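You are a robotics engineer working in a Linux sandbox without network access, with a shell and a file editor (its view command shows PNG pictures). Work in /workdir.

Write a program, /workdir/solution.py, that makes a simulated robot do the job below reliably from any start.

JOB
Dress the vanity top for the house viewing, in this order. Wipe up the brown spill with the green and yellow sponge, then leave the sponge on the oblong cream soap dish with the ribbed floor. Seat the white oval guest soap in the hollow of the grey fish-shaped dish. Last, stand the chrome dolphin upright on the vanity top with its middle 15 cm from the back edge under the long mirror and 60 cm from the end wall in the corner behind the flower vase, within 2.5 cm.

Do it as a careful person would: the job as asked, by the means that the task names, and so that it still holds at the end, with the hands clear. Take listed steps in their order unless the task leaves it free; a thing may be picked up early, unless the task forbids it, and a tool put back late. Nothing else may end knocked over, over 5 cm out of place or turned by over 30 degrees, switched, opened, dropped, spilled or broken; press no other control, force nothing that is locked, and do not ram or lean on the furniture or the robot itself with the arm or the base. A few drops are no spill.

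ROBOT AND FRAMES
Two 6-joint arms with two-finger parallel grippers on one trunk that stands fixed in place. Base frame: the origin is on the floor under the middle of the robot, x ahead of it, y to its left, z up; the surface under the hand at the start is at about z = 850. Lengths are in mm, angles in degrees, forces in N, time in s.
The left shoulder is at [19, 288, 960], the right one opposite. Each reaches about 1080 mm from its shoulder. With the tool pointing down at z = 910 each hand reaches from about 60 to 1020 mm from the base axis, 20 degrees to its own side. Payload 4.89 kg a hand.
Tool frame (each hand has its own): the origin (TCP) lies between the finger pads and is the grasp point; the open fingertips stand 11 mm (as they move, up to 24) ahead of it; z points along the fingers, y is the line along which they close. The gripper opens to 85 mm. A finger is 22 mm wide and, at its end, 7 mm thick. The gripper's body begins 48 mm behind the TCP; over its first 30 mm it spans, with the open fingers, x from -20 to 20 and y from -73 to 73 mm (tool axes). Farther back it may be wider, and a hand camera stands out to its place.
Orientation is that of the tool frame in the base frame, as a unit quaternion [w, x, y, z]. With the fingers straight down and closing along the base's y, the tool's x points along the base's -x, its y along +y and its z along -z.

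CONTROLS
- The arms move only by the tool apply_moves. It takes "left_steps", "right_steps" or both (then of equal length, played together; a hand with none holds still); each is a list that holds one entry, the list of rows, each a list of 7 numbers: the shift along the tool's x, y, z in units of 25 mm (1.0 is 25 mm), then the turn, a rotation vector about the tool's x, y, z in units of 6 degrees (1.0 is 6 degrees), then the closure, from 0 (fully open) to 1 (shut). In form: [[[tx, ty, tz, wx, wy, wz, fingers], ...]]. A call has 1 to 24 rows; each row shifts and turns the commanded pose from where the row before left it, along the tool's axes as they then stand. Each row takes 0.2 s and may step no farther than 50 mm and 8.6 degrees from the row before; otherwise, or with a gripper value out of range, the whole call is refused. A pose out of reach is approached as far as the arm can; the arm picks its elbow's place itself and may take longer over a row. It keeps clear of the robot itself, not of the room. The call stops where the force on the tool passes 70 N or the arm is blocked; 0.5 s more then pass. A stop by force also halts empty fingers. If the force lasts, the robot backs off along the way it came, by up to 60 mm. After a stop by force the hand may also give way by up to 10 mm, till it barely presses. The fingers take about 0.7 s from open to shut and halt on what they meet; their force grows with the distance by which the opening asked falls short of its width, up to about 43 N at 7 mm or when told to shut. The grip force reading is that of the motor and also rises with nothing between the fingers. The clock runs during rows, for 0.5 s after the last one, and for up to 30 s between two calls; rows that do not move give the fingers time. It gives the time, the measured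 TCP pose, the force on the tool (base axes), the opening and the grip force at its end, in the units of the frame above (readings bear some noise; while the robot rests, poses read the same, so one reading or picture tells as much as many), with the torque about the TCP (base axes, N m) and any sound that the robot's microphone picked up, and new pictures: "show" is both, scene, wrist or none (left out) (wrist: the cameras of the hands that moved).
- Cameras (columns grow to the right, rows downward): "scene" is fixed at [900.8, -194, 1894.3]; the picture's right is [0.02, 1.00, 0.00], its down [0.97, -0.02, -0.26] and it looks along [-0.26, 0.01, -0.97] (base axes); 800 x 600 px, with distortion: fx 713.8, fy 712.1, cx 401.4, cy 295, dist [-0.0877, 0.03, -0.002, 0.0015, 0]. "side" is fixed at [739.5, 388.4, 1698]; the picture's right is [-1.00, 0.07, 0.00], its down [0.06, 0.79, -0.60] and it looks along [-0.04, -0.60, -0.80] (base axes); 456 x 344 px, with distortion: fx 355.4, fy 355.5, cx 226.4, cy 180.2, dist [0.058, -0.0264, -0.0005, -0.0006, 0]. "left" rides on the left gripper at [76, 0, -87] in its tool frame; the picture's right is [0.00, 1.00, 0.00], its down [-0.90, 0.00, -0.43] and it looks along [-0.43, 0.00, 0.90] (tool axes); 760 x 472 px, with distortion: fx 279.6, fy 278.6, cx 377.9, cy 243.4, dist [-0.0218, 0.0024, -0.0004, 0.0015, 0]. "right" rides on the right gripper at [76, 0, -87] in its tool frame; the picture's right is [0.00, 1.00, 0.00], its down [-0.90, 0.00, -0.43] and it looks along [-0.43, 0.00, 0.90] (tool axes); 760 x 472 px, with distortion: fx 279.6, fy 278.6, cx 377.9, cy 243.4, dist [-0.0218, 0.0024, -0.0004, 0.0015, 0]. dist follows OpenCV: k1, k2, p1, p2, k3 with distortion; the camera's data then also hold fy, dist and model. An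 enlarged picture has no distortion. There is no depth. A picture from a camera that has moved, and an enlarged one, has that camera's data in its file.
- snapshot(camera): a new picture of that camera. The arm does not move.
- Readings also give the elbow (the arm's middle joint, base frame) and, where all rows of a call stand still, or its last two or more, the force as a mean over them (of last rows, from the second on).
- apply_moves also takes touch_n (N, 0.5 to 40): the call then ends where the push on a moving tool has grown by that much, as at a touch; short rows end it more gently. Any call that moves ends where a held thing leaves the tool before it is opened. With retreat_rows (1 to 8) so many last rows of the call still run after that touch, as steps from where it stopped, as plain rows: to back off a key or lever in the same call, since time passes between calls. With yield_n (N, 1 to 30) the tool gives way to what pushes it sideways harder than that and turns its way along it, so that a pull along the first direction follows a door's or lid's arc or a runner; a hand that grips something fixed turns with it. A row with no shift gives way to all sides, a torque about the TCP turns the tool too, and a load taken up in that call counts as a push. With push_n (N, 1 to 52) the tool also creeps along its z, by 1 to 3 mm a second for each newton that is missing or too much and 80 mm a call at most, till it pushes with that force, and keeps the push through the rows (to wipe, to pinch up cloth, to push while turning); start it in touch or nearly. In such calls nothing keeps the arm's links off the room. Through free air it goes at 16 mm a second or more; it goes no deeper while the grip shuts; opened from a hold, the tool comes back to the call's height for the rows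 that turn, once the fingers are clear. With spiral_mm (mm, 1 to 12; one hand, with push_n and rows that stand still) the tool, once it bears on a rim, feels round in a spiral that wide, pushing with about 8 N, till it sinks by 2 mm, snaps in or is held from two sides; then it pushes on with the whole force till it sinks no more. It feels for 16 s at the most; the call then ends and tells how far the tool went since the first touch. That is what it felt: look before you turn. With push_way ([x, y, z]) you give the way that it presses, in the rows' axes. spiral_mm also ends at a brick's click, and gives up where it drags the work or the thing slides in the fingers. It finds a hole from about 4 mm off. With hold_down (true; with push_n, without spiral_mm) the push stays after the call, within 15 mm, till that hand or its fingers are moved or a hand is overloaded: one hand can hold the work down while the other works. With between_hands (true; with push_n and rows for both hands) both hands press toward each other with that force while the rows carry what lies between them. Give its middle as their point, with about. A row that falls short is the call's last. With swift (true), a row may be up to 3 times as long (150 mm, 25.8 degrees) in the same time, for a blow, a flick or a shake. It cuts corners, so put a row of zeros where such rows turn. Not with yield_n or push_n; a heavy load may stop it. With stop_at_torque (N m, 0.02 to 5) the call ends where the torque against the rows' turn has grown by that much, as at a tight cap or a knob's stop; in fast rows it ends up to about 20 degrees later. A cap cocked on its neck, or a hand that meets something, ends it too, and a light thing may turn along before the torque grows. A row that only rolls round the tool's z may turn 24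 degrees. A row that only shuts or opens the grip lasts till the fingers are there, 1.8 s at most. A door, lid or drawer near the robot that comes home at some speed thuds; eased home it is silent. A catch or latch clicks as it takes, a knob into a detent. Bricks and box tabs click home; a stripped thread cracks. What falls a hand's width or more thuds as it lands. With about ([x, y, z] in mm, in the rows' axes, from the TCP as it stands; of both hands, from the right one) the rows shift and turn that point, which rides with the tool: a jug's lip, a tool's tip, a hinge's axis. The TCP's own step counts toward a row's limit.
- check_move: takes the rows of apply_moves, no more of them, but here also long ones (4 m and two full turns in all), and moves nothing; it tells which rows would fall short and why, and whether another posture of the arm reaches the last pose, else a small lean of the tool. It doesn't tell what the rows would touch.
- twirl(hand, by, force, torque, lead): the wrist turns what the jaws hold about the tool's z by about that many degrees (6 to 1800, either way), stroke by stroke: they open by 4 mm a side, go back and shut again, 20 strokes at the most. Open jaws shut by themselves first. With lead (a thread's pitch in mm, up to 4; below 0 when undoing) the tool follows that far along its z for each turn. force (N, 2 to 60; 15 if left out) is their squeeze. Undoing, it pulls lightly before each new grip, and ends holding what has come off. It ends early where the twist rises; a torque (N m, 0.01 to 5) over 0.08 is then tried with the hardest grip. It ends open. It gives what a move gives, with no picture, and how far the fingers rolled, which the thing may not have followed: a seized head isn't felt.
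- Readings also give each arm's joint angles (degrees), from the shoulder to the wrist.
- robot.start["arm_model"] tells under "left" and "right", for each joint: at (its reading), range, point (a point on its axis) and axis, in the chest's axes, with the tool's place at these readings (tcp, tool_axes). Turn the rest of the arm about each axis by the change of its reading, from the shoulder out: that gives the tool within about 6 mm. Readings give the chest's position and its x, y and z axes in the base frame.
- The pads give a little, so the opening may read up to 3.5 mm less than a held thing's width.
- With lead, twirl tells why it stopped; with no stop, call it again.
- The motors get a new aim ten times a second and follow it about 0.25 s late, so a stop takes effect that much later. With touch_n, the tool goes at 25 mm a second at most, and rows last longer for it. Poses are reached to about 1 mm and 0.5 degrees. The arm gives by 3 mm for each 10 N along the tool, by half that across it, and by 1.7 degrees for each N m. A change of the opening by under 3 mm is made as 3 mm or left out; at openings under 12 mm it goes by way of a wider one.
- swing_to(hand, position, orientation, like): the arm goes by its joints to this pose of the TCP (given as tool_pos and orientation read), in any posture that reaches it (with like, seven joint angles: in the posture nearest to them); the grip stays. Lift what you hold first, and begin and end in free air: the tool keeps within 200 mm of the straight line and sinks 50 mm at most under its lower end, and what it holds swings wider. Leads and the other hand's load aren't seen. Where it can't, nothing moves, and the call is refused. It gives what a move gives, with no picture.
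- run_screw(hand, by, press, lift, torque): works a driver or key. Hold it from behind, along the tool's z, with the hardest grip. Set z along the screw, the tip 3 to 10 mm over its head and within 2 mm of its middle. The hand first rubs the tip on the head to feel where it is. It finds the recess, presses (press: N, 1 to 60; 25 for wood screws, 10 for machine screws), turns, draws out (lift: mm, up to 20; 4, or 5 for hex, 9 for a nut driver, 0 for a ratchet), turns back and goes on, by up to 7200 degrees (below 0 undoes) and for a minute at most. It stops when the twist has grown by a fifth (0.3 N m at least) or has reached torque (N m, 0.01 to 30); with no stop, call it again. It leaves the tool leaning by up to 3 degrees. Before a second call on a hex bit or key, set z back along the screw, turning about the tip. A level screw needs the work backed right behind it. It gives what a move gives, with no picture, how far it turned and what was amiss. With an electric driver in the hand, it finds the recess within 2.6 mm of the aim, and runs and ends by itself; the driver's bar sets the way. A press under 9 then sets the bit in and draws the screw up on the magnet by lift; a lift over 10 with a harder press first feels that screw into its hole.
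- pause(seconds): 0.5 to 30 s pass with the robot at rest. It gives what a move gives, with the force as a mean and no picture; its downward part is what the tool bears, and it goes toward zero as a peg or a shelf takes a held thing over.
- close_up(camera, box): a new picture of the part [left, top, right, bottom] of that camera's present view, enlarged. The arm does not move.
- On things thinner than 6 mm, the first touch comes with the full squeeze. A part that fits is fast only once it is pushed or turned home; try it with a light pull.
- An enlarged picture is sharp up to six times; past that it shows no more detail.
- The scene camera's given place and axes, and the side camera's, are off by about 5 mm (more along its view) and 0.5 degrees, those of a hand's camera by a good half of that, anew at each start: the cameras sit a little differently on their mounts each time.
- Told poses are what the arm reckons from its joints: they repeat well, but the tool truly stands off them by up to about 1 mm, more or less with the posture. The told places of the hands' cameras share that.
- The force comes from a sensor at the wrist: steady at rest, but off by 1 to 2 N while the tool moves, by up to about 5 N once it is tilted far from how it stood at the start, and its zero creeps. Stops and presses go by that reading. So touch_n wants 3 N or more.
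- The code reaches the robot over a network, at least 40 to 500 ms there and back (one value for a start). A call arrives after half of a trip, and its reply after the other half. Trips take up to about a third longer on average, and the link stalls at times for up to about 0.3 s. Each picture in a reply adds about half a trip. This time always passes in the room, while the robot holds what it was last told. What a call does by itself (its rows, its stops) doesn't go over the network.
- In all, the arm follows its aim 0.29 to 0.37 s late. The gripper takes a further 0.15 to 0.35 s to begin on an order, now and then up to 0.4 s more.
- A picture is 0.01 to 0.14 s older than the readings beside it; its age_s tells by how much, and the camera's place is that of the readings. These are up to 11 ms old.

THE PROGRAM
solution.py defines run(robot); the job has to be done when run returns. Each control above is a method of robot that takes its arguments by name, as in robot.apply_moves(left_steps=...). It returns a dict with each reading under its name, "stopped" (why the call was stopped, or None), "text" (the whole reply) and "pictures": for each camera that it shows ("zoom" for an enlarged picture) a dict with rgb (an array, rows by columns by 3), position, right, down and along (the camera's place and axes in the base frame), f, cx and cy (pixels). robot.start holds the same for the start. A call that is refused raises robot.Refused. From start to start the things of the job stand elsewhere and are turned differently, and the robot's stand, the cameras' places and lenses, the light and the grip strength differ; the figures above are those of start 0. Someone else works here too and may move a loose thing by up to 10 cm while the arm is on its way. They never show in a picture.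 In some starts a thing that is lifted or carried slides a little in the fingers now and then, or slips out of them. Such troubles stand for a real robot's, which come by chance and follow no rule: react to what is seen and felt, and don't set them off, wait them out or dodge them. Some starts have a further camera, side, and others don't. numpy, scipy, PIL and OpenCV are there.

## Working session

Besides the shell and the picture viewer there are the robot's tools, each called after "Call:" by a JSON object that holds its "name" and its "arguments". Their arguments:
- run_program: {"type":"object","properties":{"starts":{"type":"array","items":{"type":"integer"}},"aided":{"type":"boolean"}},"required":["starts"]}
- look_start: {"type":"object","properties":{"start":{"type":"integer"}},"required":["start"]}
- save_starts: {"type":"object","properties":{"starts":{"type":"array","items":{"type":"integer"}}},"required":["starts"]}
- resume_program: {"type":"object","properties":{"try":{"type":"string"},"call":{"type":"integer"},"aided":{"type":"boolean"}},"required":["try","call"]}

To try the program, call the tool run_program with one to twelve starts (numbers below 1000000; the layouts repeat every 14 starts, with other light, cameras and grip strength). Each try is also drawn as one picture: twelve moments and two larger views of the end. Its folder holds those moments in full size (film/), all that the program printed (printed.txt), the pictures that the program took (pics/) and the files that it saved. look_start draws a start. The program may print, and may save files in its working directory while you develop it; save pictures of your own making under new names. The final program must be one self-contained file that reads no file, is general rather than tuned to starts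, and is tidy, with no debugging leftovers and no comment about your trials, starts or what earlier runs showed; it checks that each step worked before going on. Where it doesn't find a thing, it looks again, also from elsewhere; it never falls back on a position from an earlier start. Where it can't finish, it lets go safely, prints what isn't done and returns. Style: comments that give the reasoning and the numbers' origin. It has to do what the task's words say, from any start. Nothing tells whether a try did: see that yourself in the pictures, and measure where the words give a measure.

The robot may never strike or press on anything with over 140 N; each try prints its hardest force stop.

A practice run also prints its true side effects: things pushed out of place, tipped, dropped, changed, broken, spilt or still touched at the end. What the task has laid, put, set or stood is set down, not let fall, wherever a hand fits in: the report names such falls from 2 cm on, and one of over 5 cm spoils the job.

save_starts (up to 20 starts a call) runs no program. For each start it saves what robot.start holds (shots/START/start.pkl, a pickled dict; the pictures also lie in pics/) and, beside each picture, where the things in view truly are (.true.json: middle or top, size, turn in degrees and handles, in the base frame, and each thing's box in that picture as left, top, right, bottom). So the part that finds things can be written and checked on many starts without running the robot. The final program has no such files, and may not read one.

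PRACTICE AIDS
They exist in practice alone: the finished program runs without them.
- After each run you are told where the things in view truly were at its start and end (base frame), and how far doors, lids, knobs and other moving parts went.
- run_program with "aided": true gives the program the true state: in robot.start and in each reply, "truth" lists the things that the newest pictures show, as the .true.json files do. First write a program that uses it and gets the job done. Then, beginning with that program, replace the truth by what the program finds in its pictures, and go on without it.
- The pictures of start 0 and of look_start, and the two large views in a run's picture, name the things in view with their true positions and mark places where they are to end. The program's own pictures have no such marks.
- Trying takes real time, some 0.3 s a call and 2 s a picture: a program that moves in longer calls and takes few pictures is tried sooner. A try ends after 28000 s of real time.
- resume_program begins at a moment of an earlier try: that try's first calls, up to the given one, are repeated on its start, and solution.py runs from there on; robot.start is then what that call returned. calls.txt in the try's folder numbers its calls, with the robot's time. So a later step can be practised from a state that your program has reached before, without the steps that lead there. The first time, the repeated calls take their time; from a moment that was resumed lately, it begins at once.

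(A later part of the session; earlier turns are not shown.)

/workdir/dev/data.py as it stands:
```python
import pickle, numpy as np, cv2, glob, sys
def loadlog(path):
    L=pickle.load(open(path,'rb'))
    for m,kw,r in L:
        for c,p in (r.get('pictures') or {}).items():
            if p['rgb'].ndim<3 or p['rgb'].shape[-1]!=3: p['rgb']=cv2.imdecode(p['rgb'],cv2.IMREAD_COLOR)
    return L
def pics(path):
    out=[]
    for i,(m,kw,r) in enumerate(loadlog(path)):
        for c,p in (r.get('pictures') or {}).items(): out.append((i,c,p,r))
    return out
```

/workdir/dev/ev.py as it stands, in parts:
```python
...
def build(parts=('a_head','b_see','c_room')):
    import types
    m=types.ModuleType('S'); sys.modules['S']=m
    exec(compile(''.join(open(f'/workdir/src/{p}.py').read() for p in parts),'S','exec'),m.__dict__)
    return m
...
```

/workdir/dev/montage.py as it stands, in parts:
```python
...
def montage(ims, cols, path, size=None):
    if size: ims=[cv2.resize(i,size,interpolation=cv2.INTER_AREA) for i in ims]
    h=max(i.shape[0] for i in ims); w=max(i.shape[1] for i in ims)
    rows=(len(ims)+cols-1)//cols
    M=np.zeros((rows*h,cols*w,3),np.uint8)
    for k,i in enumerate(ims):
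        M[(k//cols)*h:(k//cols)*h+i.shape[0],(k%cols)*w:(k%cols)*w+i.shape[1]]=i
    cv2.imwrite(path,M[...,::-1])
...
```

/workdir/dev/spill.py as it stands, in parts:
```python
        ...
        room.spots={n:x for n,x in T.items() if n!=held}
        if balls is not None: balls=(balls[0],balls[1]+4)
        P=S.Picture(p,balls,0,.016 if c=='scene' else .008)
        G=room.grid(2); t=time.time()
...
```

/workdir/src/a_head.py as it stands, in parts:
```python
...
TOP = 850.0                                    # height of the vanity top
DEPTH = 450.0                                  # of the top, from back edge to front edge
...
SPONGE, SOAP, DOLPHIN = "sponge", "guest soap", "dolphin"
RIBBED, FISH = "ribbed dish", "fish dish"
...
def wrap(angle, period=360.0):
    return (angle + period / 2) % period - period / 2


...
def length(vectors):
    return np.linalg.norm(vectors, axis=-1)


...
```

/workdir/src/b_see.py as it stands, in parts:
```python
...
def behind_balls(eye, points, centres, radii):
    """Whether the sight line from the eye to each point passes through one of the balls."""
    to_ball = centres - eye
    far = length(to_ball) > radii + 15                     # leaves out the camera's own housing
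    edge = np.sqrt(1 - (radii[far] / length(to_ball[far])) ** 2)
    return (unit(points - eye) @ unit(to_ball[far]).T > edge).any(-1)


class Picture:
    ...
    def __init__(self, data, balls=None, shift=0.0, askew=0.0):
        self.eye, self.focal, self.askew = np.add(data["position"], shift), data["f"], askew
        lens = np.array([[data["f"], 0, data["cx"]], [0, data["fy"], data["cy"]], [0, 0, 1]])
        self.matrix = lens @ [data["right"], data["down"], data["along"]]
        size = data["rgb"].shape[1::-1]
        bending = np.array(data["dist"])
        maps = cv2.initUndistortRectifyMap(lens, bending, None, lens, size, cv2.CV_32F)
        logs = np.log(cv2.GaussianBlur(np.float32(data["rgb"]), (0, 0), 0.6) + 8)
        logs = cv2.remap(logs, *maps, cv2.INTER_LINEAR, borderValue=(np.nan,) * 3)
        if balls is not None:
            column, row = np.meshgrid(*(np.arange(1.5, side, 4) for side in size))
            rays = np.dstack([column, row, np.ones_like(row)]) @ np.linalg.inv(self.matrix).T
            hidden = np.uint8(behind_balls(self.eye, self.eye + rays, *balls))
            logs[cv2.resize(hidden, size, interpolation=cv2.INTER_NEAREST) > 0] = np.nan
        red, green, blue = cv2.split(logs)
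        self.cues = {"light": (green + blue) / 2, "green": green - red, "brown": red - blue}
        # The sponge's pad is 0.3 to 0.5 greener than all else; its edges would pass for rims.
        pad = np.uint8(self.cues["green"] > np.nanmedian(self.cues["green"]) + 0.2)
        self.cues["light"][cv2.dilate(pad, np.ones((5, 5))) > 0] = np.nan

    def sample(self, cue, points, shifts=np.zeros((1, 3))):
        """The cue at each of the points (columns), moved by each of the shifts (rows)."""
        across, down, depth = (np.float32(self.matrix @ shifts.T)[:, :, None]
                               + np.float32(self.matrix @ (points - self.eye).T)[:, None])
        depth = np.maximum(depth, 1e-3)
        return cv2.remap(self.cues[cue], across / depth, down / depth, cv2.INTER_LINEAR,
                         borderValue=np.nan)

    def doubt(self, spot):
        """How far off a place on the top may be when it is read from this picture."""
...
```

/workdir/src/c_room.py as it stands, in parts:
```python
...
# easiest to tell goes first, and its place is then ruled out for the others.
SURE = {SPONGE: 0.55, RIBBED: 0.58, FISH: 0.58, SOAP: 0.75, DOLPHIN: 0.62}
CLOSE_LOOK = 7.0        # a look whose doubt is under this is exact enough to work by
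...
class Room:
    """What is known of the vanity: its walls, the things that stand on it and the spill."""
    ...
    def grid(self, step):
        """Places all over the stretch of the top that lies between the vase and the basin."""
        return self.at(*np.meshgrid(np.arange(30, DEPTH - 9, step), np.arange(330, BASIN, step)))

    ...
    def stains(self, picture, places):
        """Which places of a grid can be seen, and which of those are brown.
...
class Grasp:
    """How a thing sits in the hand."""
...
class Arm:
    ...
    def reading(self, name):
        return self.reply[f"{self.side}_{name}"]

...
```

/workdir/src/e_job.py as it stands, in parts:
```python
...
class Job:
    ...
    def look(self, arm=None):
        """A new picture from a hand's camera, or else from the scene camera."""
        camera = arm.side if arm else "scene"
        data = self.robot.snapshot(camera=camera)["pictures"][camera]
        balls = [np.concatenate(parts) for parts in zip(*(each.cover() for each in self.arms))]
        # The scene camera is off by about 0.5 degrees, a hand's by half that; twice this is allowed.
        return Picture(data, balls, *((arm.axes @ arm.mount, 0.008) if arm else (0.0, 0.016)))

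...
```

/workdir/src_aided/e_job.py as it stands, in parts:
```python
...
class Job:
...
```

```bash
cd /workdir && python - <<'EOF'
p='src/c_room.py'; s=open(p).read()
s=s.replace("np.arange(30, DEPTH - 9, step)","np.arange(44, DEPTH - 9, step)").replace("DOLPHIN: 0.62}","DOLPHIN: 0.63}")
open(p,'w').write(s)
EOF
cat > src/z_dev.py <<'EOF'


# ---- development harness (records only)
import pickle, time, traceback
NAMES = {"sponge": SPONGE, "guest soap": SOAP, "chrome dolphin": DOLPHIN, "soap dish": RIBBED, "spa dish": FISH}
DEBUG = []
def true_spots(things):
    out = {}
    for t in things:
        n = NAMES.get(t["name"])
        if n == SPONGE:
            k = np.array(t["corners"]); e = max([k[1]-k[0]+k[2]-k[3], k[2]-k[1]+k[3]-k[0]], key=lambda v: np.hypot(*v[:2]))
            out[n] = np.r_[t["centre"][:2], t["centre"][2]-16, np.degrees(np.arctan2(e[1], e[0]))]
        elif n == FISH: out[n] = np.r_[t["top"][:2], t["top"][2]-4, t["yaw"]]
        elif n == SOAP: out[n] = np.r_[t["centre"][:2], t["centre"][2]-17, t["yaw"]]
        elif n: out[n] = np.r_[t["centre"][:2], t["centre"][2]-68 if n == DOLPHIN else TOP, t["yaw"]]
    return out
def ints(a): return np.round(a).astype(int).tolist()
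class Recorder:
    def __init__(s, robot):
        s.robot, s.start, s.Refused, s.log, s.known, s.camera = robot, robot.start, robot.Refused, [], {}, None
        s.note("start", {}, robot.start)
    def say(s, *a): DEBUG.append(" ".join(map(str, (len(s.log)-1, *a))))
    def note(s, name, kw, r):
        r2 = dict(r)
        r2["pictures"] = {c: {**p, "rgb": cv2.imencode(".png", np.ascontiguousarray(p["rgb"]))[1]} for c, p in (r.get("pictures") or {}).items()}
        s.log.append((name, kw, r2)); s.camera = kw.get("camera", s.camera)
        if r.get("stopped"): s.say("STOP", r["stopped"][:70])
        for n, spot in true_spots(r.get("truth") or []).items():
            if n in s.known and length(spot[:3]-s.known[n][:3]) > 4: s.say("[truth]", n, ints(s.known[n]), "->", ints(spot))
            s.known[n] = spot
    def __getattr__(s, name):
        def call(**kw):
            r = getattr(s.robot, name)(**kw); s.note(name, kw, r); return r
        return call
def _instrument(rec):
    G = globals(); last = []
    def wrap_fn(name):
        f = G[name]
        def g(*a):
            r = f(*a); last.append((name, r)); return r
        G[name] = g
    wrap_fn("track")
    s0 = G["search"]
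    def search_(*a):
        n = len(last); r = s0(*a); del last[n:]; last.append(("search", r)); return r
    G["search"] = search_
    loc = Room.locate
    def locate(self, picture, name, reach=0.0):
        last.clear(); ok = loc(self, picture, name, reach)
        def err(sp):
            if name not in rec.known: return str(ints(sp))
            e = sp - rec.known[name]; return "e%.0f,%.0f,%.0f" % (length(e[:2]), e[2], wrap(e[3], 360 if name == DOLPHIN else 180))
        rec.say("loc", rec.camera, name, "ok" if ok else "MISS", *("%s %.2f %s" % (k[0], sc, err(sp)) for k, (sc, sp) in last),
                "| map", err(self.spots[name]) if name in self.spots else None, "d%.1f" % self.doubts.get(name, -1))
        return ok
    Room.locate = locate
    def trace(cls, name, text):
        f = getattr(cls, name)
        def g(*a, **k):
            try: r = f(*a, **k)
            except Mishap as m:
                if not hasattr(m, "said"): m.said = 1; rec.say("MISHAP in", name, m)
                raise
            t = text(r, *a)
            if t: rec.say(name, t)
            return r
        setattr(cls, name, g)
    trace(Job, "reach_for", lambda r, j, n: r and "%s %s yaw %s pitch %s pt %s last %.2f" % (n, r[0].side, r[1].yaw, r[1].pitch, ints(r[1].point), last[-1][1][0]))
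    trace(Job, "pick", lambda r, j, a, g: "gap %.1f force %.1f" % (a.gap, a.reading("finger_force")))
    trace(Job, "touch_down", lambda r, j, a, p: "%s %+.1f gap %.1f force %.1f pose %s" % (a.grasp.name, r, a.gap, a.reading("finger_force"), ints(p)))
    trace(Job, "remains", lambda r, j, a, s: "%d of %d" % (len(r), len(s)))
    trace(Job, "survey", lambda r, j, l: "walls %.1f %.0f %.0f spill %s" % (j.room.yaw, j.room.back, j.room.end, ints(j.room.spill.mean(0))))
    for n in ("put", "wipe", "work", "free_hands"): trace(Job, n, lambda *a: None)
_run = run
def run(robot):
    rec = Recorder(robot); _instrument(rec); t = time.process_time()
    try: _run(rec)
    except Exception: DEBUG.append(traceback.format_exc()); raise
    finally:
        rec.say("cpu %.0f" % (time.process_time()-t))
        open("debug.txt", "w").write("\n".join(DEBUG)+"\n"); pickle.dump(rec.log, open("log.pkl", "wb"))
EOF
cat > build.sh <<'EOF'
#!/bin/sh
cd /workdir && cat src/a_head.py src/b_see.py src/c_room.py src/d_plan.py src/e_job.py $1 > solution.py && python -m py_compile solution.py && rm -rf __pycache__ && wc -l solution.py
EOF
chmod +x build.sh && ./build.sh src/z_dev.py && (python -m pyflakes solution.py 2>/dev/null | head); df -h /workdir | tail -1
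```

```text
1216 solution.py
/dev/vda        252G  2.2G   79G   3% /
```

Call:
{"name": "run_program", "arguments": {"starts": [20,21], "aided": true}}

```text
start 20: the program ran to its end; ended at 164 s after 74 calls; force stops 0; side effects: none; picture: runs/007_start20/film.png
truly, at the start (base frame, mm): sponge middle [669.0, 26.0, 866.0]; soap dish middle [889.0, 47.0, 862.0], turned -131.0 degrees; guest soap middle [572.0, -532.0, 867.0], turned -104.0 degrees; spa dish top [799.0, -310.0, 854.0], turned 124.0 degrees; chrome dolphin middle [779.0, -563.0, 918.0], turned -180.0 degrees; vanity top top [730.0, -250.0, 850.0], turned -180.0 degrees; fish soap dish middle [793.0, -301.0, 865.0], turned 124.0 degrees
truly, at the end (base frame, mm): sponge middle [889.0, 47.0, 880.0]; soap dish middle [889.0, 47.0, 862.0], turned -131.0 degrees; guest soap middle [794.0, -310.0, 871.0], turned -53.0 degrees; spa dish top [797.0, -311.0, 854.0], turned 124.0 degrees; chrome dolphin middle [828.0, -496.0, 918.0], turned 180.0 degrees; vanity top top [730.0, -250.0, 850.0], turned -180.0 degrees
truly, parts that move: window basin hot tap turns from 0 (shut) to 90 (open) degrees: 0 at the start, 0 to 0 on the way, 0 at the end; vanity top drawer slides from 0 (shut) to 293 (open) mm: 0 at the start, 0 to 0 on the way, 0 at the end; side basin cold tap turns from 0 (shut) to 90 (open) degrees: 0 at the start, 0 to 0 on the way, 0 at the end
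The spill is wiped up, and sponge, soap and dolphin are in their places.

start 21: the program ran to its end; ended at 198 s after 85 calls; force stops 0; side effects: none; picture: runs/007_start21/film.png
truly, at the start (base frame, mm): sponge middle [830.0, 63.0, 866.0]; soap dish middle [966.0, 7.0, 862.0], turned 94.0 degrees; guest soap middle [673.0, -363.0, 867.0], turned -15.0 degrees; spa dish top [985.0, -277.0, 854.0], turned 40.0 degrees; chrome dolphin middle [823.0, -502.0, 918.0], turned -180.0 degrees; vanity top top [830.0, -250.0, 850.0], turned -180.0 degrees
truly, at the end (base frame, mm): sponge middle [959.0, 7.0, 880.0]; soap dish middle [958.0, 8.0, 862.0], turned 95.0 degrees; guest soap middle [984.0, -281.0, 871.0], turned -138.0 degrees; spa dish top [985.0, -278.0, 854.0], turned 40.0 degrees; chrome dolphin middle [924.0, -500.0, 918.0], turned 179.0 degrees; vanity top top [830.0, -250.0, 850.0], turned -180.0 degrees
truly, parts that move: window basin hot tap turns from 0 (shut) to 90 (open) degrees: 0 at the start, 0 to 0 on the way, 0 at the end; left power point switch turns from -10 (shut) to 10 (open) degrees: -10 at the start, -10 to -10 on the way, -10 at the end; side basin cold tap turns from 0 (shut) to 90 (open) degrees: 0 at the start, 0 to 0 on the way, 0 at the end; vanity top drawer slides from 0 (shut) to 293 (open) mm: 0 at the start, 0 to 0 on the way, 0 at the end
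The spill is wiped up, and sponge, soap and dolphin are in their places.
```

```bash
cd /workdir && cat runs/007_start21/debug.txt | cut -c1-150
```

```text
9 loc right sponge ok s 0.83 e4,0,0 | map e4,0,0 d21.8
9 loc right ribbed dish ok s 0.93 e6,0,0 | map e6,0,0 d22.3
9 loc right fish dish ok s 0.88 e6,0,1 | map e6,0,1 d25.3
9 loc right guest soap ok s 0.87 e7,0,7 | map e7,0,7 d26.9
9 loc right dolphin ok s 0.83 e3,0,1 | map e3,0,1 d29.0
9 loc right sponge ok t 0.72 e2,0,0 | map e2,0,0 d8.4
9 loc right ribbed dish ok t 0.69 e5,0,2 | map e5,0,2 d10.7
9 loc right fish dish ok t 0.69 e4,0,6 | map e4,0,6 d13.3
9 loc right guest soap ok t 0.82 e4,0,-15 | map e4,0,-15 d10.4
9 loc right sponge ok t 0.76 e6,0,-1 | map e2,0,0 d8.4
9 loc right ribbed dish ok t 0.79 e7,0,-1 | map e5,0,2 d10.7
9 loc right fish dish ok t 0.83 e6,0,-1 | map e6,0,-1 d11.2
9 loc right guest soap ok t 0.93 e3,0,4 | map e3,0,4 d6.7
9 loc right dolphin ok t 0.82 e4,0,-2 | map e4,0,-2 d8.4
13 survey walls 0.0 1075 1098 spill [748, -171]
15 loc scene sponge ok t 0.83 e4,0,0 | map e2,0,0 d8.4
15 loc scene ribbed dish ok t 0.93 e6,0,0 | map e5,0,2 d10.7
15 loc scene fish dish ok t 0.88 e6,0,1 | map e6,0,-1 d11.2
15 loc scene guest soap ok t 0.86 e6,0,11 | map e3,0,4 d6.7
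15 loc scene dolphin ok t 0.82 e3,0,1 | map e4,0,-2 d8.4
17 loc left ribbed dish ok t 0.85 e1,0,0 | map e1,0,0 d5.1
17 loc left sponge ok t 0.88 e1,0,0 s 0.88 e1,0,0 | map e1,0,0 d4.0
19 reach_for sponge left yaw 0 pitch 30 pt [-7, 0, 33] last 0.75
22 [truth] sponge [831, 63, 850, 20] -> [832, 63, 879, 19]
23 loc scene ribbed dish ok t 0.94 e5,0,1 | map e1,0,0 d5.1
23 loc scene fish dish ok t 0.88 e6,0,1 | map e6,0,-1 d11.2
23 loc scene guest soap ok t 0.86 e7,0,9 | map e3,0,4 d6.7
23 loc scene dolphin ok t 0.83 e2,0,1 | map e4,0,-2 d8.4
23 pick gap 42.9 force 5.3
24 [truth] sponge [832, 63, 879, 19] -> [750, -110, 861, -1]
25 STOP stopped in row 3 (left hand): the force on the tool changed by as much
25 [truth] sponge [750, -110, 861, -1] -> [749, -110, 851, -1]
25 touch_down sponge +4.6 gap 42.9 force 6.3 pose [739, -110, 883, 0, 0, 30]
26 [truth] sponge [749, -110, 851, -1] -> [749, -114, 850, -1]
27 [truth] sponge [749, -114, 850, -1] -> [749, -110, 881, -1]
28 [truth] sponge [749, -110, 881, -1] -> [747, -237, 881, 134]
29 remains 10 of 823
30 [truth] sponge [746, -237, 881, 134] -> [713, -256, 862, 138]
31 STOP stopped in row 4 (left hand): the force on the tool changed by as much
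31 [truth] sponge [713, -256, 862, 138] -> [713, -256, 851, 139]
31 touch_down sponge +4.7 gap 42.9 force 5.9 pose [705, -249, 883, -40, 0, 30]
32 [truth] sponge [713, -256, 851, 139] -> [716, -252, 850, 139]
33 [truth] sponge [716, -252, 850, 139] -> [713, -255, 880, 139]
34 [truth] sponge [713, -255, 880, 139] -> [792, -175, 900, 139]
35 remains 52 of 823
36 [truth] sponge [793, -175, 900, 139] -> [827, -139, 861, 139]
37 STOP stopped in row 3 (left hand): the force on the tool changed by as much
37 [truth] sponge [827, -139, 861, 139] -> [826, -139, 851, 139]
37 touch_down sponge +5.8 gap 42.9 force 5.5 pose [818, -133, 883, -40, 0, 30]
38 [truth] sponge [826, -139, 851, 139] -> [823, -143, 850, 138]
39 [truth] sponge [823, -143, 850, 138] -> [826, -139, 880, 138]
40 [truth] sponge [826, -139, 880, 138] -> [826, -139, 900, 139]
41 remains 0 of 823
42 [truth] sponge [826, -139, 900, 139] -> [798, 83, 906, 92]
43 loc left ribbed dish ok t 0.74 e2,0,1 s 0.74 e3,0,1 | map e1,0,0 d5.1
44 [truth] sponge [798, 83, 906, 92] -> [962, 4, 886, 93]
45 STOP stopped in row 5 (left hand): the force on the tool changed by as much
45 [truth] sponge [962, 4, 886, 93] -> [963, 4, 862, 93]
45 touch_down sponge +4.4 gap 42.9 force 5.5 pose [957, 13, 894, -86, 12, 30]
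46 [truth] sponge [963, 4, 862, 93] -> [959, 7, 864, 93]
46 [truth] ribbed dish [966, 7, 850, 94] -> [958, 8, 850, 95]
49 loc left ribbed dish ok t 0.85 e1,0,0 | map e1,0,0 d4.5
49 loc left sponge ok t 0.71 e2,-2,0 s 0.46 e4,-14,1 | map e2,-2,0 d4.5
51 loc scene sponge ok t 0.80 e6,-2,0 | map e2,-2,0 d4.5
51 loc scene ribbed dish ok t 0.88 e5,0,-1 | map e1,0,0 d4.5
51 loc scene fish dish ok t 0.88 e6,0,1 | map e6,0,-1 d11.2
51 loc scene guest soap ok t 0.87 e6,0,11 | map e3,0,4 d6.7
51 loc scene dolphin ok t 0.82 e3,0,0 | map e4,0,-2 d8.4
53 loc right guest soap ok t 0.90 e2,0,0 s 0.91 e2,0,0 | map e2,0,0 d4.1
55 reach_for guest soap right yaw 0 pitch 10 pt [-2, 0, 29] last 0.64
58 [truth] guest soap [673, -363, 850, -15] -> [673, -363, 892, -16]
59 loc scene sponge ok t 0.80 e6,-2,0 | map e2,-2,0 d4.5
59 loc scene ribbed dish ok t 0.88 e4,0,-1 | map e1,0,0 d4.5
59 loc scene fish dish ok t 0.89 e6,0,0 | map e6,0,-1 d11.2
59 loc scene dolphin ok t 0.78 e3,0,1 | map e4,0,-2 d8.4
59 pick gap 46.1 force 40.8
60 [truth] guest soap [673, -363, 892, -16] -> [899, -242, 912, -96]
61 loc right fish dish ok t 0.91 e2,0,1 s 0.91 e2,0,1 | map e2,0,1 d4.0
62 [truth] guest soap [899, -242, 912, -96] -> [984, -280, 892, -139]
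63 STOP stopped in row 6 (right hand): the force on the tool changed by as muc
63 [truth] guest soap [984, -280, 892, -139] -> [984, -280, 854, -139]
63 touch_down guest soap -0.2 gap 46.1 force 40.5 pose [982, -279, 883, 41, 0, 10]
67 loc right fish dish ok t 0.96 e1,0,1 | map e1,0,1 d3.8
67 loc right guest soap ok t 1.00 e1,0,3 s 0.99 e2,-4,-1 | map e1,0,3 d3.8
69 loc scene sponge ok t 0.80 e6,-2,0 | map e2,-2,0 d4.5
69 loc scene ribbed dish ok t 0.91 e5,0,-1 | map e1,0,0 d4.5
69 loc scene fish dish ok t 0.82 e6,0,1 | map e1,0,1 d3.8
69 loc scene guest soap ok t 1.00 e5,0,-4 | map e1,0,3 d3.8
69 loc scene dolphin ok t 0.83 e3,0,1 | map e4,0,-2 d8.4
71 loc right fish dish ok t 0.91 e2,0,3 | map e2,0,3 d6.8
71 loc right guest soap ok t 0.97 e1,0,8 | map e1,0,8 d6.8
71 loc right dolphin ok t 0.84 e1,0,-1 s 0.85 e1,0,-1 | map e1,0,-1 d4.6
73 reach_for dolphin right yaw 180 pitch 0 pt [0, 0, 112] last 0.87
76 [truth] dolphin [823, -504, 850, 179] -> [822, -504, 868, 179]
77 loc scene sponge ok t 0.80 e6,-2,0 | map e2,-2,0 d4.5
77 loc scene ribbed dish ok t 0.93 e5,0,-1 | map e1,0,0 d4.5
77 loc scene fish dish ok t 0.81 e5,0,-2 | map e2,0,3 d6.8
77 loc scene guest soap ok t 1.00 e5,0,-4 | map e1,0,8 d6.8
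77 pick gap 36.0 force 40.8
78 [truth] dolphin [822, -504, 869, 179] -> [924, -499, 870, 179]
79 STOP stopped in row 4 (right hand): the force on the tool changed by as muc
79 [truth] dolphin [924, -499, 870, 179] -> [924, -500, 850, 179]
79 touch_down dolphin +0.8 gap 36.0 force 40.4 pose [925, -498, 962, -1, 0, 0]
83 loc right fish dish ok t 0.91 e1,0,2 | map e1,0,2 d6.3
83 loc right guest soap ok t 0.98 e0,0,1 | map e0,0,1 d6.2
83 loc right dolphin ok t 0.84 e0,0,-1 s 0.84 e2,0,-1 | map e2,0,-1 d4.6
85 loc scene sponge ok t 0.80 e6,-2,0 | map e2,-2,0 d4.5
85 loc scene ribbed dish ok t 0.88 e5,0,-1 | map e1,0,0 d4.5
85 loc scene fish dish ok t 0.83 e6,0,0 | map e1,0,2 d6.3
85 loc scene guest soap ok t 1.00 e4,0,-2 | map e0,0,1 d6.2
85 loc scene dolphin ok t 0.83 e3,0,0 | map e2,0,-1 d4.6
85 cpu 38
```

View /workdir/runs/007_start21/film.png

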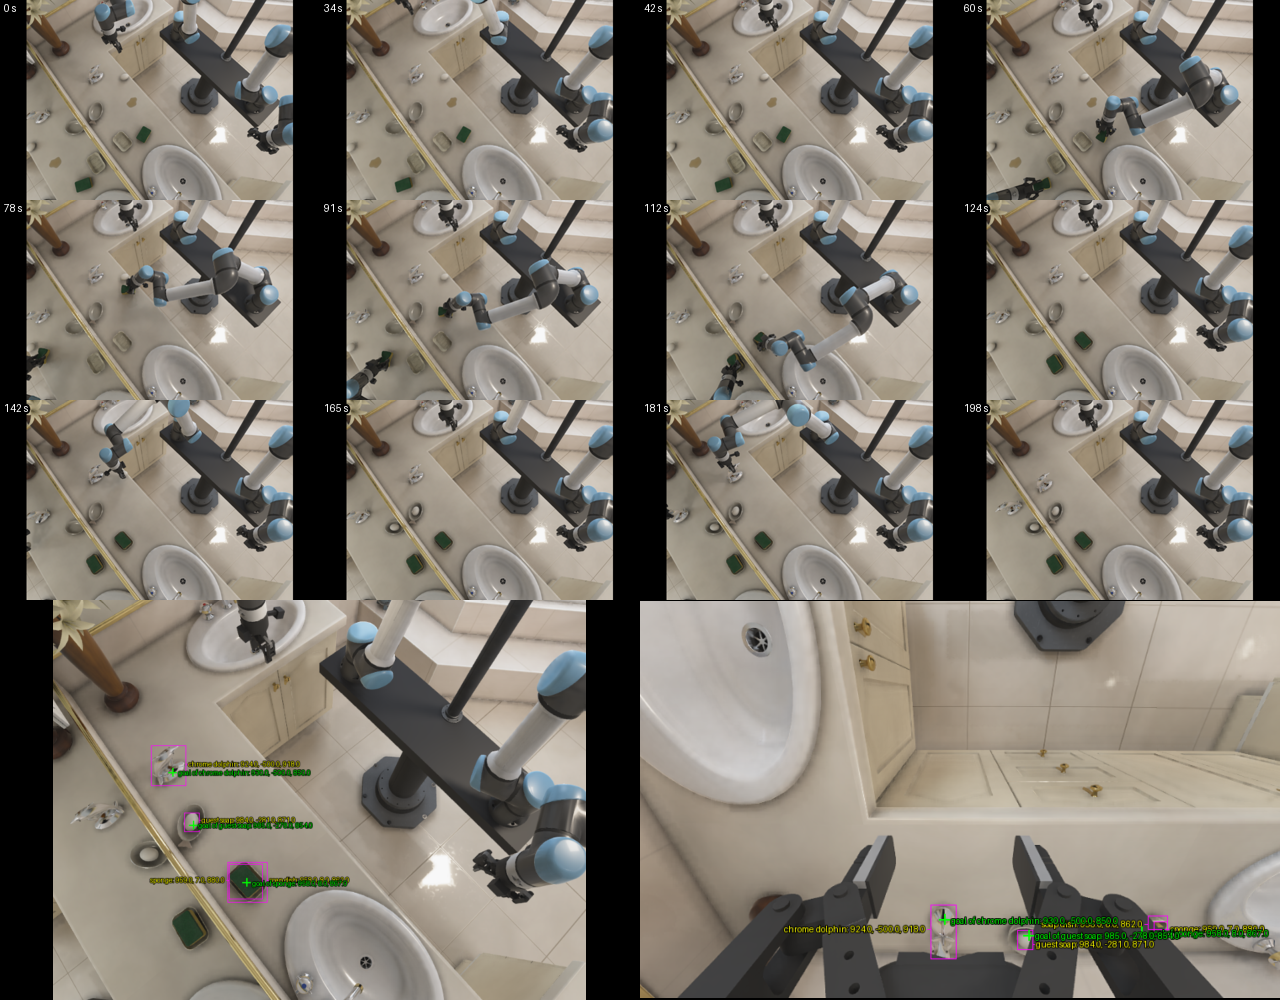

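```bash
cd /workdir && cat > dev/mp.py <<'EOF'
import sys, glob, cv2, numpy as np
from montage import montage
# usage: mp.py cols run:call[,call] ...
ims=[]
for a in sys.argv[2:]:
    run,calls=a.split(':')
    for c in calls.split(','):
        for f in sorted(glob.glob(f'/workdir/runs/{run}/pics/{int(c):03d}_*.png')):
            im=cv2.imread(f)[...,::-1].copy(); im=cv2.resize(im,(760,int(760*im.shape[0]/im.shape[1]))); cv2.putText(im,f'{run} {c}',(5,20),0,.6,(255,0,0),2); ims.append(im)
montage(ims,int(sys.argv[1]),'/workdir/dev/a.png')
EOF
cd dev && cat montage.py | head -20; python mp.py 2 007_start21:29,35,41,43; grep -h "remains\|touch_down\|walls\|MISS\|MISHAP" ../runs/007_start20/debug.txt
```

```text
import pickle, numpy as np, cv2, sys
def load(s): return pickle.load(open(f'/workdir/shots/{s}/start.pkl','rb'))
def montage(ims, cols, path, size=None):
    if size: ims=[cv2.resize(i,size,interpolation=cv2.INTER_AREA) for i in ims]
    h=max(i.shape[0] for i in ims); w=max(i.shape[1] for i in ims)
    rows=(len(ims)+cols-1)//cols
    M=np.zeros((rows*h,cols*w,3),np.uint8)
    for k,i in enumerate(ims):
        M[(k//cols)*h:(k//cols)*h+i.shape[0],(k%cols)*w:(k%cols)*w+i.shape[1]]=i
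    cv2.imwrite(path,M[...,::-1])
if __name__=='__main__':
    for g in range(0,20,6):
        ims=[]
        for s in range(g,min(g+6,20)):
            im=np.ascontiguousarray(load(s)['pictures']['scene']['rgb']).copy()
            cv2.putText(im,str(s),(10,30),0,1,(255,0,0),2)
            ims.append(im)
        montage(ims,3,f'/workdir/dev/m{g}.png',(667,500))
13 survey walls 0.5 975 1103 spill [651, -175]
25 touch_down sponge +5.7 gap 41.2 force 5.8 pose [599, -139, 884, 60, 0, -20]
29 remains 0 of 875
34 touch_down sponge +3.5 gap 41.2 force 6.2 pose [885, 44, 896, -130, 0, -20]
52 touch_down guest soap +0.0 gap 46.0 force 31.9 pose [795, -309, 883, 124, 0, 0]
68 touch_down dolphin +2.0 gap 35.9 force 32.2 pose [829, -496, 962, 0, 0, 0]Traceback (most recent call last):
  File "/workdir/dev/mp.py", line 10, in <module>
    montage(ims,int(sys.argv[1]),'/workdir/dev/a.png')
    ~~~~~~~^^^^^^^^^^^^^^^^^^^^^^^^^^^^^^^^^^^^^^^^^^^
  File "/workdir/dev/montage.py", line 5, in montage
    h=max(i.shape[0] for i in ims); w=max(i.shape[1] for i in ims)
ValueError: max() iterable argument is empty
```

View /workdir/dev/a.png

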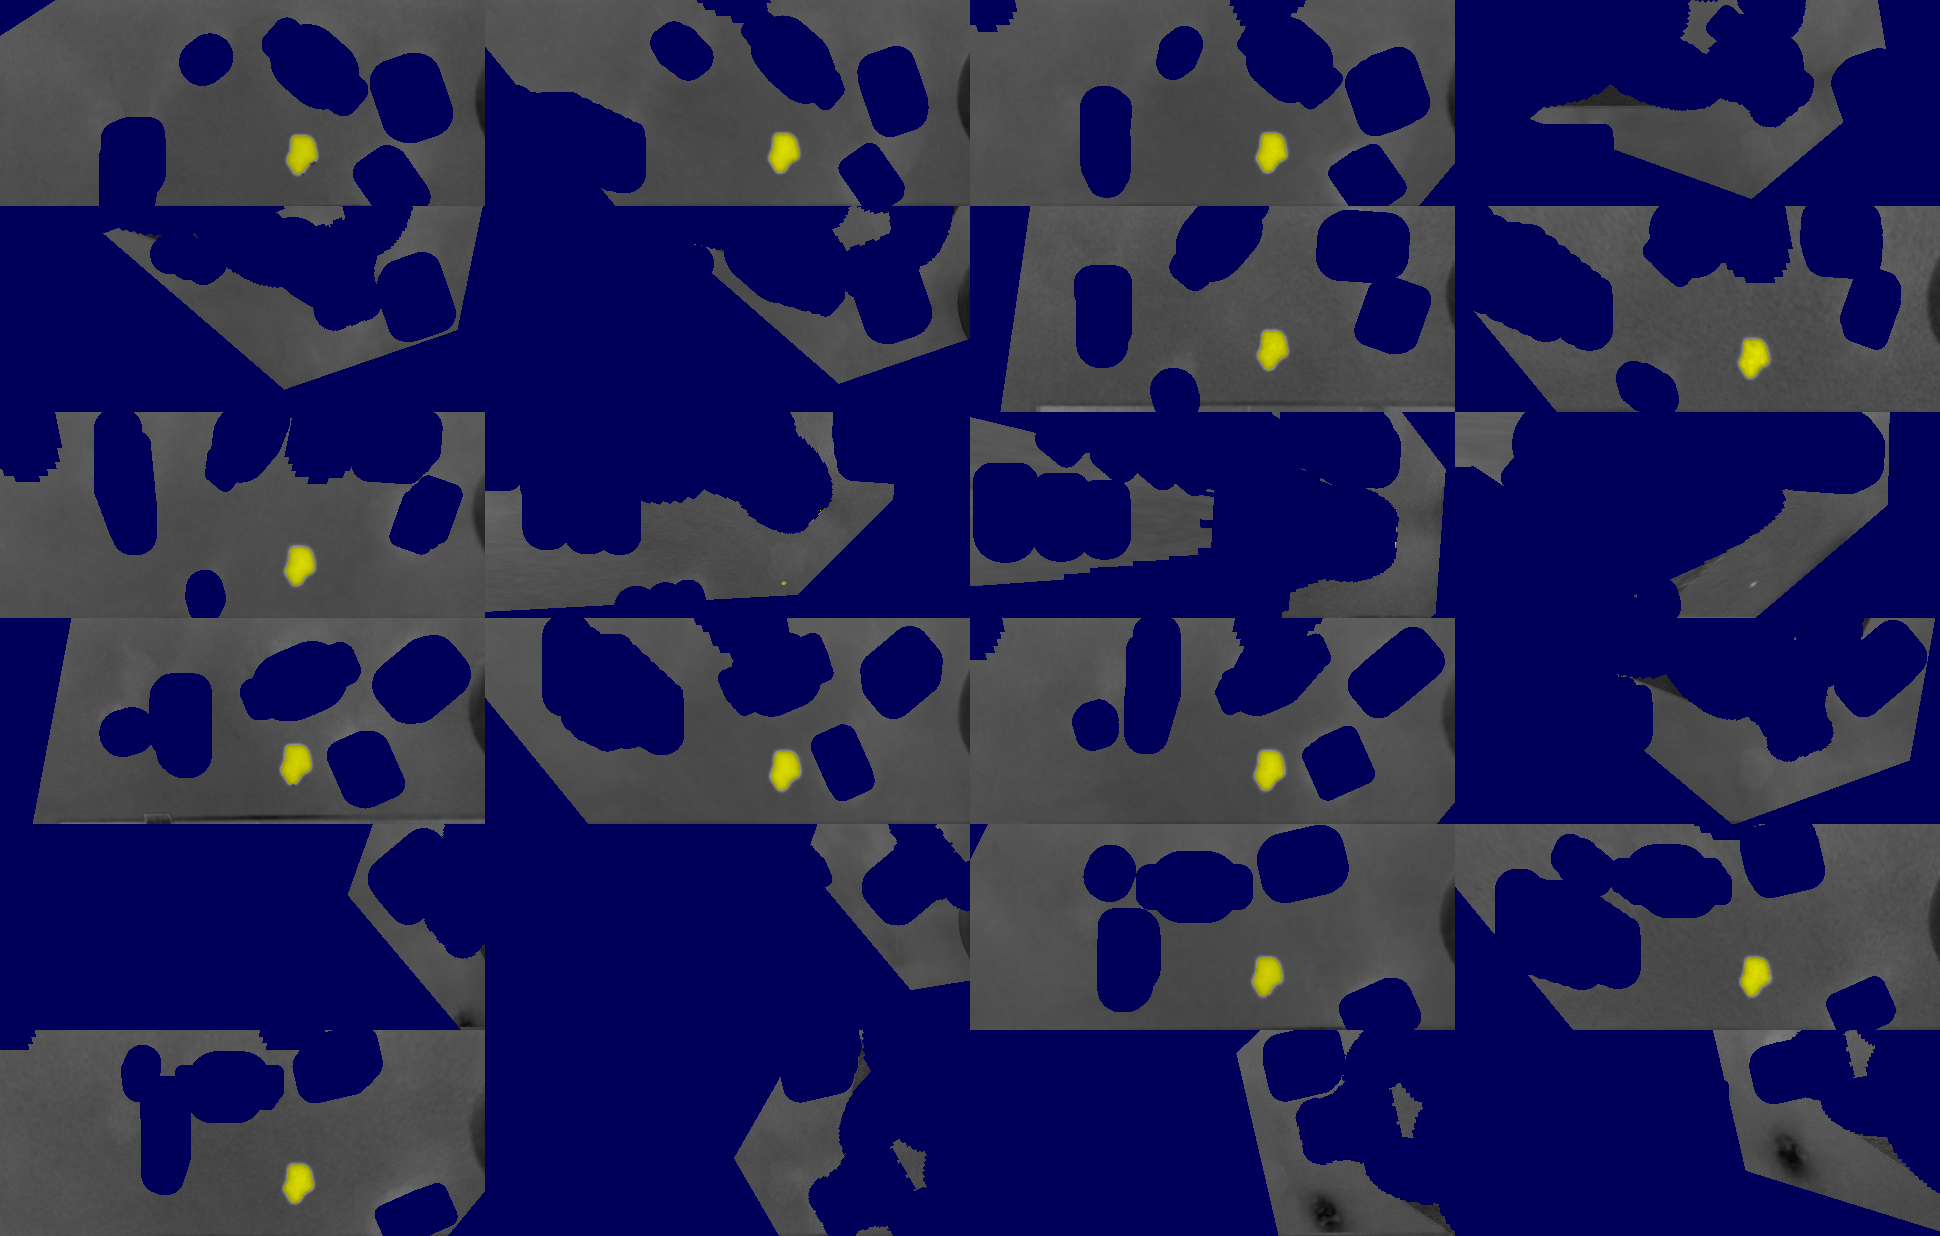

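```bash
cd /workdir && cat > dev/mp.py <<'EOF'
import sys, glob, cv2, numpy as np
from montage import montage
from data import loadlog
# usage: mp.py cols run:call[,call] ...
ims=[]
for a in sys.argv[2:]:
    run,calls=a.split(':'); L=loadlog(f'/workdir/runs/{run}/log.pkl')
    for c in calls.split(','):
        for cam,p in L[int(c)][2]['pictures'].items():
            im=p['rgb']; im=cv2.resize(im,(int(472*im.shape[1]/im.shape[0]),472)); cv2.putText(im,f'{run} {c} {cam}',(5,20),0,.6,(255,0,0),2); ims.append(im)
montage(ims,int(sys.argv[1]),'/workdir/dev/a.png')
EOF
cd dev && python mp.py 2 007_start21:29,35,41,43 && echo ok
```

```text
ok
```

View /workdir/dev/a.png

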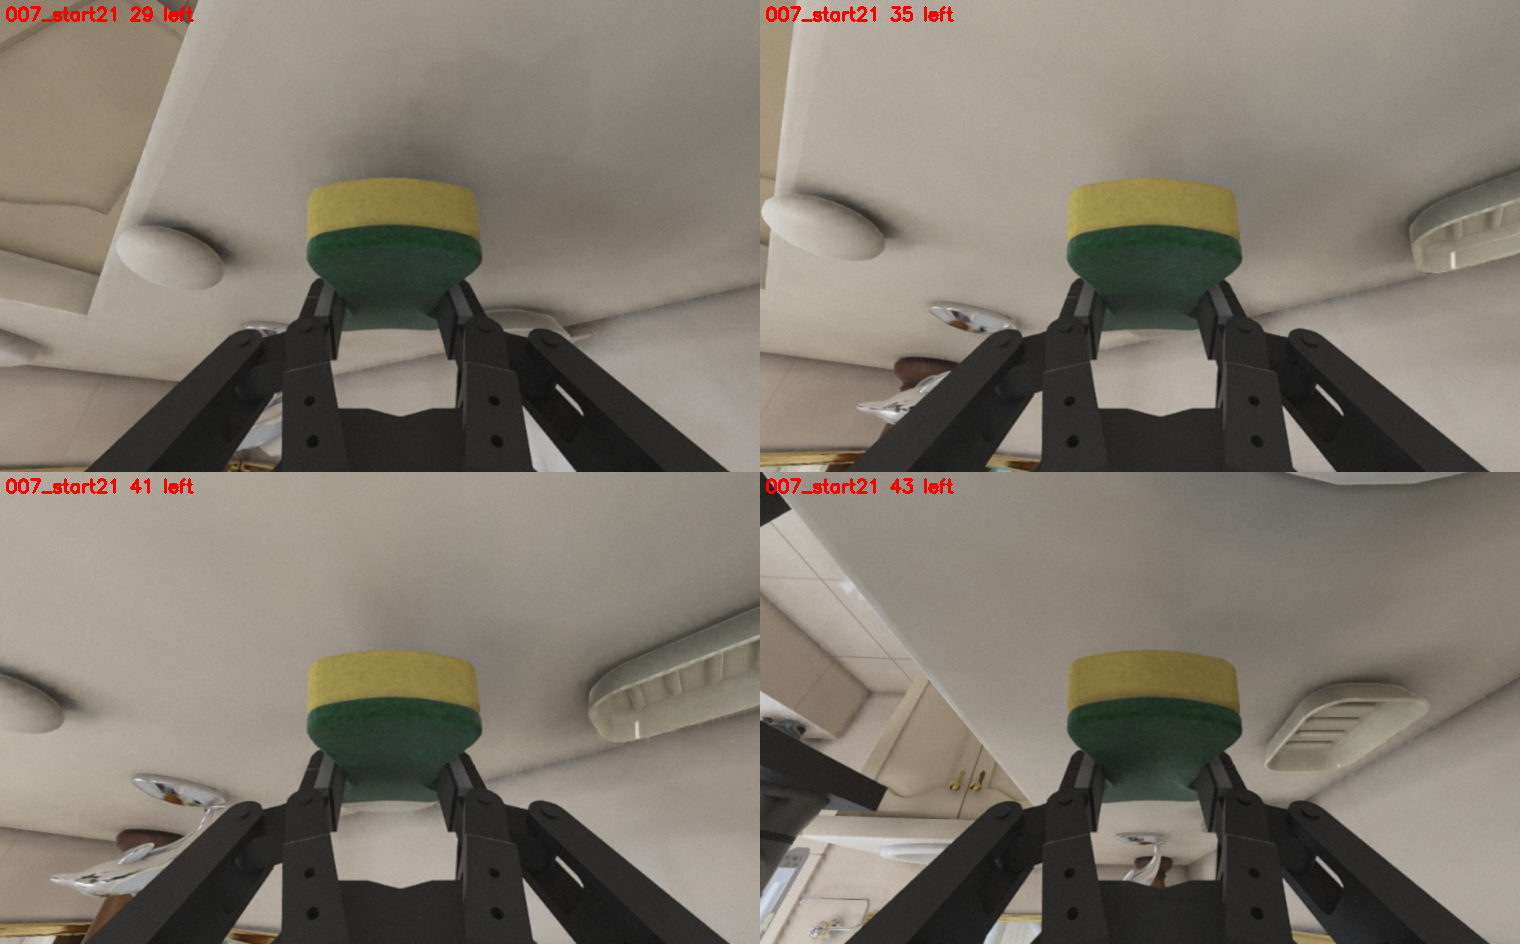

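```bash
cd /workdir && cat > dev/replay.py <<'EOF'
"""Rebuild a Job's picture at a logged call."""
from ev import *
S=build(('a_head','b_see','c_room','d_plan','e_job'))
import ev; ev.S=S
class R: pass
def job_at(L,i,grasps={}):
    r=R(); r.start=L[0][2]; r.snapshot=lambda camera:L[i][2]
    job=S.Job(r); known={}
    for m,kw,rep in L[:i+1]:
        known.update(true_spots(rep.get('truth') or []))
        if 'left_tool_pos' in rep:
            for a in job.arms: a.reply=rep
    v=[np.array(t['top']) for t in L[0][2]['truth'] if t['name']=='vanity top'][0]
    job.room.back,job.room.end=v[0]+250,850-v[1]
    for a in job.arms:
        a.grasp=grasps.get(a.side)
        if a.grasp: known.pop(a.grasp.name)
    job.room.spots=known; job.room.doubts={n:4 for n in known}
    cam=L[i][1]['camera']
    return job,job.look({'left':job.left,'right':job.right}.get(cam)),v
if __name__=='__main__':
    L=loadlog('../runs/007_start21/log.pkl')
    for i in (29,35):
        job,P,v=job_at(L,i,{'left':S.Grasp(S.SPONGE,0,30,np.array([-7,0,33.1]),65)})
        G=job.room.grid(2); seen,b=job.room.stains(P,G); b&=np.linalg.norm(G[...,:2]-[748,-171],axis=-1)<70
        h=(G[b]-P.eye)@P.matrix.T; print(i,b.sum(),np.round(h[:,:2]/h[:,2:])[::max(1,b.sum()//6)].tolist())
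EOF
cd dev && python replay.py
```

```text
29 51 [[361.0, 185.0], [367.0, 181.0], [382.0, 181.0], [388.0, 177.0], [409.0, 181.0], [424.0, 185.0], [427.0, 179.0]]
35 81 [[317.0, 187.0], [362.0, 183.0], [371.0, 180.0], [387.0, 180.0], [403.0, 179.0], [422.0, 185.0], [436.0, 183.0]]
```

```bash
cd /workdir && python - <<'EOF'
p='src/b_see.py'; s=open(p).read()
a=s.index('        if balls is not None:\n            column'); b=s.index('    def sample(')
s=s[:a]+'''        red, green, blue = cv2.split(logs)
        self.cues = {"light": (green + blue) / 2, "green": green - red, "brown": red - blue}
        # The sponge is blanked out where it would mislead: its pad (0.3 to 0.5 greener than all
        # else) has edges like a rim, and its foam (1.0 browner) fades into the brown of the spill.
        for cue, colour, excess in (("light", "green", 0.2), ("brown", "brown", 0.55)):
            sponge = self.cues[colour] > np.nanmedian(self.cues[colour]) + excess
            self.cues[cue][cv2.dilate(np.uint8(sponge), np.ones((5, 5))) > 0] = np.nan
        if balls is not None:
            column, row = np.meshgrid(*(np.arange(1.5, side, 4) for side in size))
            rays = np.dstack([column, row, np.ones_like(row)]) @ np.linalg.inv(self.matrix).T
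            hidden = np.uint8(behind_balls(self.eye, self.eye + rays, *balls))
            for values in self.cues.values():
                values[cv2.resize(hidden, size, interpolation=cv2.INTER_NEAREST) > 0] = np.nan

'''+s[b:]
open(p,'w').write(s)
EOF
cd dev && export OMP_NUM_THREADS=1 OPENBLAS_NUM_THREADS=1 && python replay.py && python spill.py | cut -c1-230 && python prof.py
```

```text
29 10 [[372.0, 177.0], [377.0, 177.0], [382.0, 177.0], [388.0, 177.0], [396.0, 179.0], [393.0, 177.0], [409.0, 177.0], [417.0, 179.0], [427.0, 179.0], [440.0, 181.0]]
35 19 [[317.0, 187.0], [344.0, 182.0], [355.0, 181.0], [364.0, 178.0], [380.0, 181.0], [381.0, 178.0], [415.0, 178.0]]
2 s0: [3304] @[-86, 82] val 0.27 | l3: [3404] @[-83, 76] val 0.30 | r4: [3420] @[-82, 82] val 0.29 | l20: [] @[-730, 200] val 0.00 | l22: [] @[-730, 200] val 0.00 | l24: [] @[-730, 200] val 0.00
3 s0: [3292] @[-83, 69] val 0.27 | l3: [3388] @[-84, 77] val 0.30 | r4: [3280] @[-83, 78] val 0.29 | l20: [] @[-730, 250] val 0.00 | l22: [] @[-730, 250] val 0.00 | l24: [] @[-730, 250] val 0.00
4 s0: [3140, 24] @[-73, 77] val 0.28 | l3: [3432] @[-80, 80] val 0.29 | r4: [3404] @[-80, 77] val 0.29 | r21: [20, 8, 4] @[-27, 128] val 0.39 | r23: [] @[-830, 200] val 0.00 | r25: [] @[-830, 200] val 0.00
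5 s0: [3408] @[-84, 72] val 0.27 | l3: [3300] @[-83, 79] val 0.29 | r4: [3288] @[-83, 78] val 0.29 | l20: [] @[-830, 200] val 0.00 | l23: [] @[-830, 200] val 0.00 | l25: [] @[-830, 200] val 0.00
6 s0: [3240] @[-73, 73] val 0.27 | l3: [3456] @[-82, 80] val 0.30 | r4: [3440] @[-84, 78] val 0.29 | l20: [] @[-730, 250] val 0.00 | l22: [4] @[106, 118] val 0.21 | l24: [] @[-730, 250] val 0.00
7 s0: [3364] @[-65, 84] val 0.28 | l3: [3404] @[-82, 76] val 0.30 | r4: [3344] @[-84, 79] val 0.29 | l20: [36, 4] @[-122, 76] val 0.23 | l22: [] @[-830, 250] val 0.00 | l24: [12] @[-123, 75] val 0.17
8 s0: [3384] @[-74, 75] val 0.28 | l3: [3336] @[-84, 76] val 0.29 | r4: [3240] @[-85, 74] val 0.29 | r20: [] @[-830, 200] val 0.00 | r22: [] @[-830, 200] val 0.00 | r24: [] @[-830, 200] val 0.00
9 s0: [3324] @[-72, 82] val 0.28 | l3: [3368] @[-81, 77] val 0.30 | r4: [3340] @[-80, 75] val 0.29 | l21: [] @[-830, 200] val 0.00 | l23: [] @[-830, 200] val 0.00 | l25: [] @[-830, 200] val 0.00
10 s0: [3472] @[-69, 71] val 0.28 | l3: [3440] @[-82, 79] val 0.30 | r4: [3416] @[-82, 78] val 0.29 | l20: [] @[-780, 200] val 0.00 | l22: [] @[-780, 200] val 0.00 | l24: [] @[-780, 200] val 0.00
11 s0: [3420] @[-79, 80] val 0.29 | l3: [3364] @[-80, 78] val 0.30 | r4: [3384] @[-79, 75] val 0.29 | l20: [] @[-730, 200] val 0.00 | l22: [] @[-730, 200] val 0.00 | l24: [28, 20] @[-190, 30] val 0.30
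12 s0: [3400] @[-81, 82] val 0.27 | l3: [3348] @[-81, 75] val 0.30 | r4: [3360] @[-80, 78] val 0.29 | l20: [] @[-780, 200] val 0.00 | l23: [] @[-780, 200] val 0.00 | l25: [] @[-780, 200] val 0.00
13 s0: [3284] @[-82, 73] val 0.27 | l3: [3360] @[-82, 79] val 0.30 | r4: [3320] @[-84, 76] val 0.29 | r21: [] @[-730, 200] val 0.00 | r23: [] @[-730, 200] val 0.00 | r25: [] @[-730, 200] val 0.00
1.0346338748931885 24
   ribbed dish far 27 dist med 3.7 p90 7.0 max 10.4 yaw p90 1.2 max 1.3 score min 0.63 p10 0.70 med 0.75 006_start8:4 006_start2:4
   ribbed dish near 11 dist med 2.0 p90 3.7 max 4.7 yaw p90 1.1 max 1.4 score min 0.81 p10 0.82 med 0.86 006_start3:22 006_start12:23
   ribbed dish scene 20 dist med 7.9 p90 14.5 max 20.0 yaw p90 1.0 max 1.2 score min 0.82 p10 0.84 med 0.89 shot1 shot15
   guest soap far 68 dist med 3.7 p90 6.1 max 8.3 yaw p90 14.0 max 29.3 score min 0.80 p10 0.86 med 0.92 006_start13:0 006_start7:6
   guest soap near 40 dist med 1.8 p90 2.9 max 4.1 yaw p90 8.7 max 12.2 score min 0.64 p10 0.79 med 0.93 006_start11:32 006_start11:34
   guest soap scene 20 dist med 7.7 p90 12.2 max 15.6 yaw p90 6.0 max 6.6 score min 0.83 p10 0.89 med 0.92 006_start7:0 006_start6:0
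   fish dish far 20 dist med 4.6 p90 7.0 max 7.5 yaw p90 5.0 max 5.5 score min 0.61 p10 0.65 med 0.73 006_start7:4 006_start13:3
   fish dish near 17 dist med 2.1 p90 3.1 max 4.2 yaw p90 2.6 max 4.3 score min 0.62 p10 0.71 med 0.80 006_start5:30 006_start9:40
   fish dish scene 22 dist med 8.2 p90 13.0 max 17.5 yaw p90 1.4 max 3.5 score min 0.78 p10 0.81 med 0.84 shot1 shot16
   dolphin far 39 dist med 3.1 p90 5.2 max 6.8 yaw p90 2.9 max 8.2 score min 0.68 p10 0.70 med 0.79 006_start13:6 006_start13:3
   dolphin near 38 dist med 2.2 p90 3.3 max 4.1 yaw p90 2.0 max 2.7 score min 0.72 p10 0.74 med 0.83 006_start11:60 006_start3:48
   dolphin scene 22 dist med 7.1 p90 13.1 max 15.4 yaw p90 1.9 max 2.1 score min 0.71 p10 0.73 med 0.77 006_start7:0 006_start10:0
```

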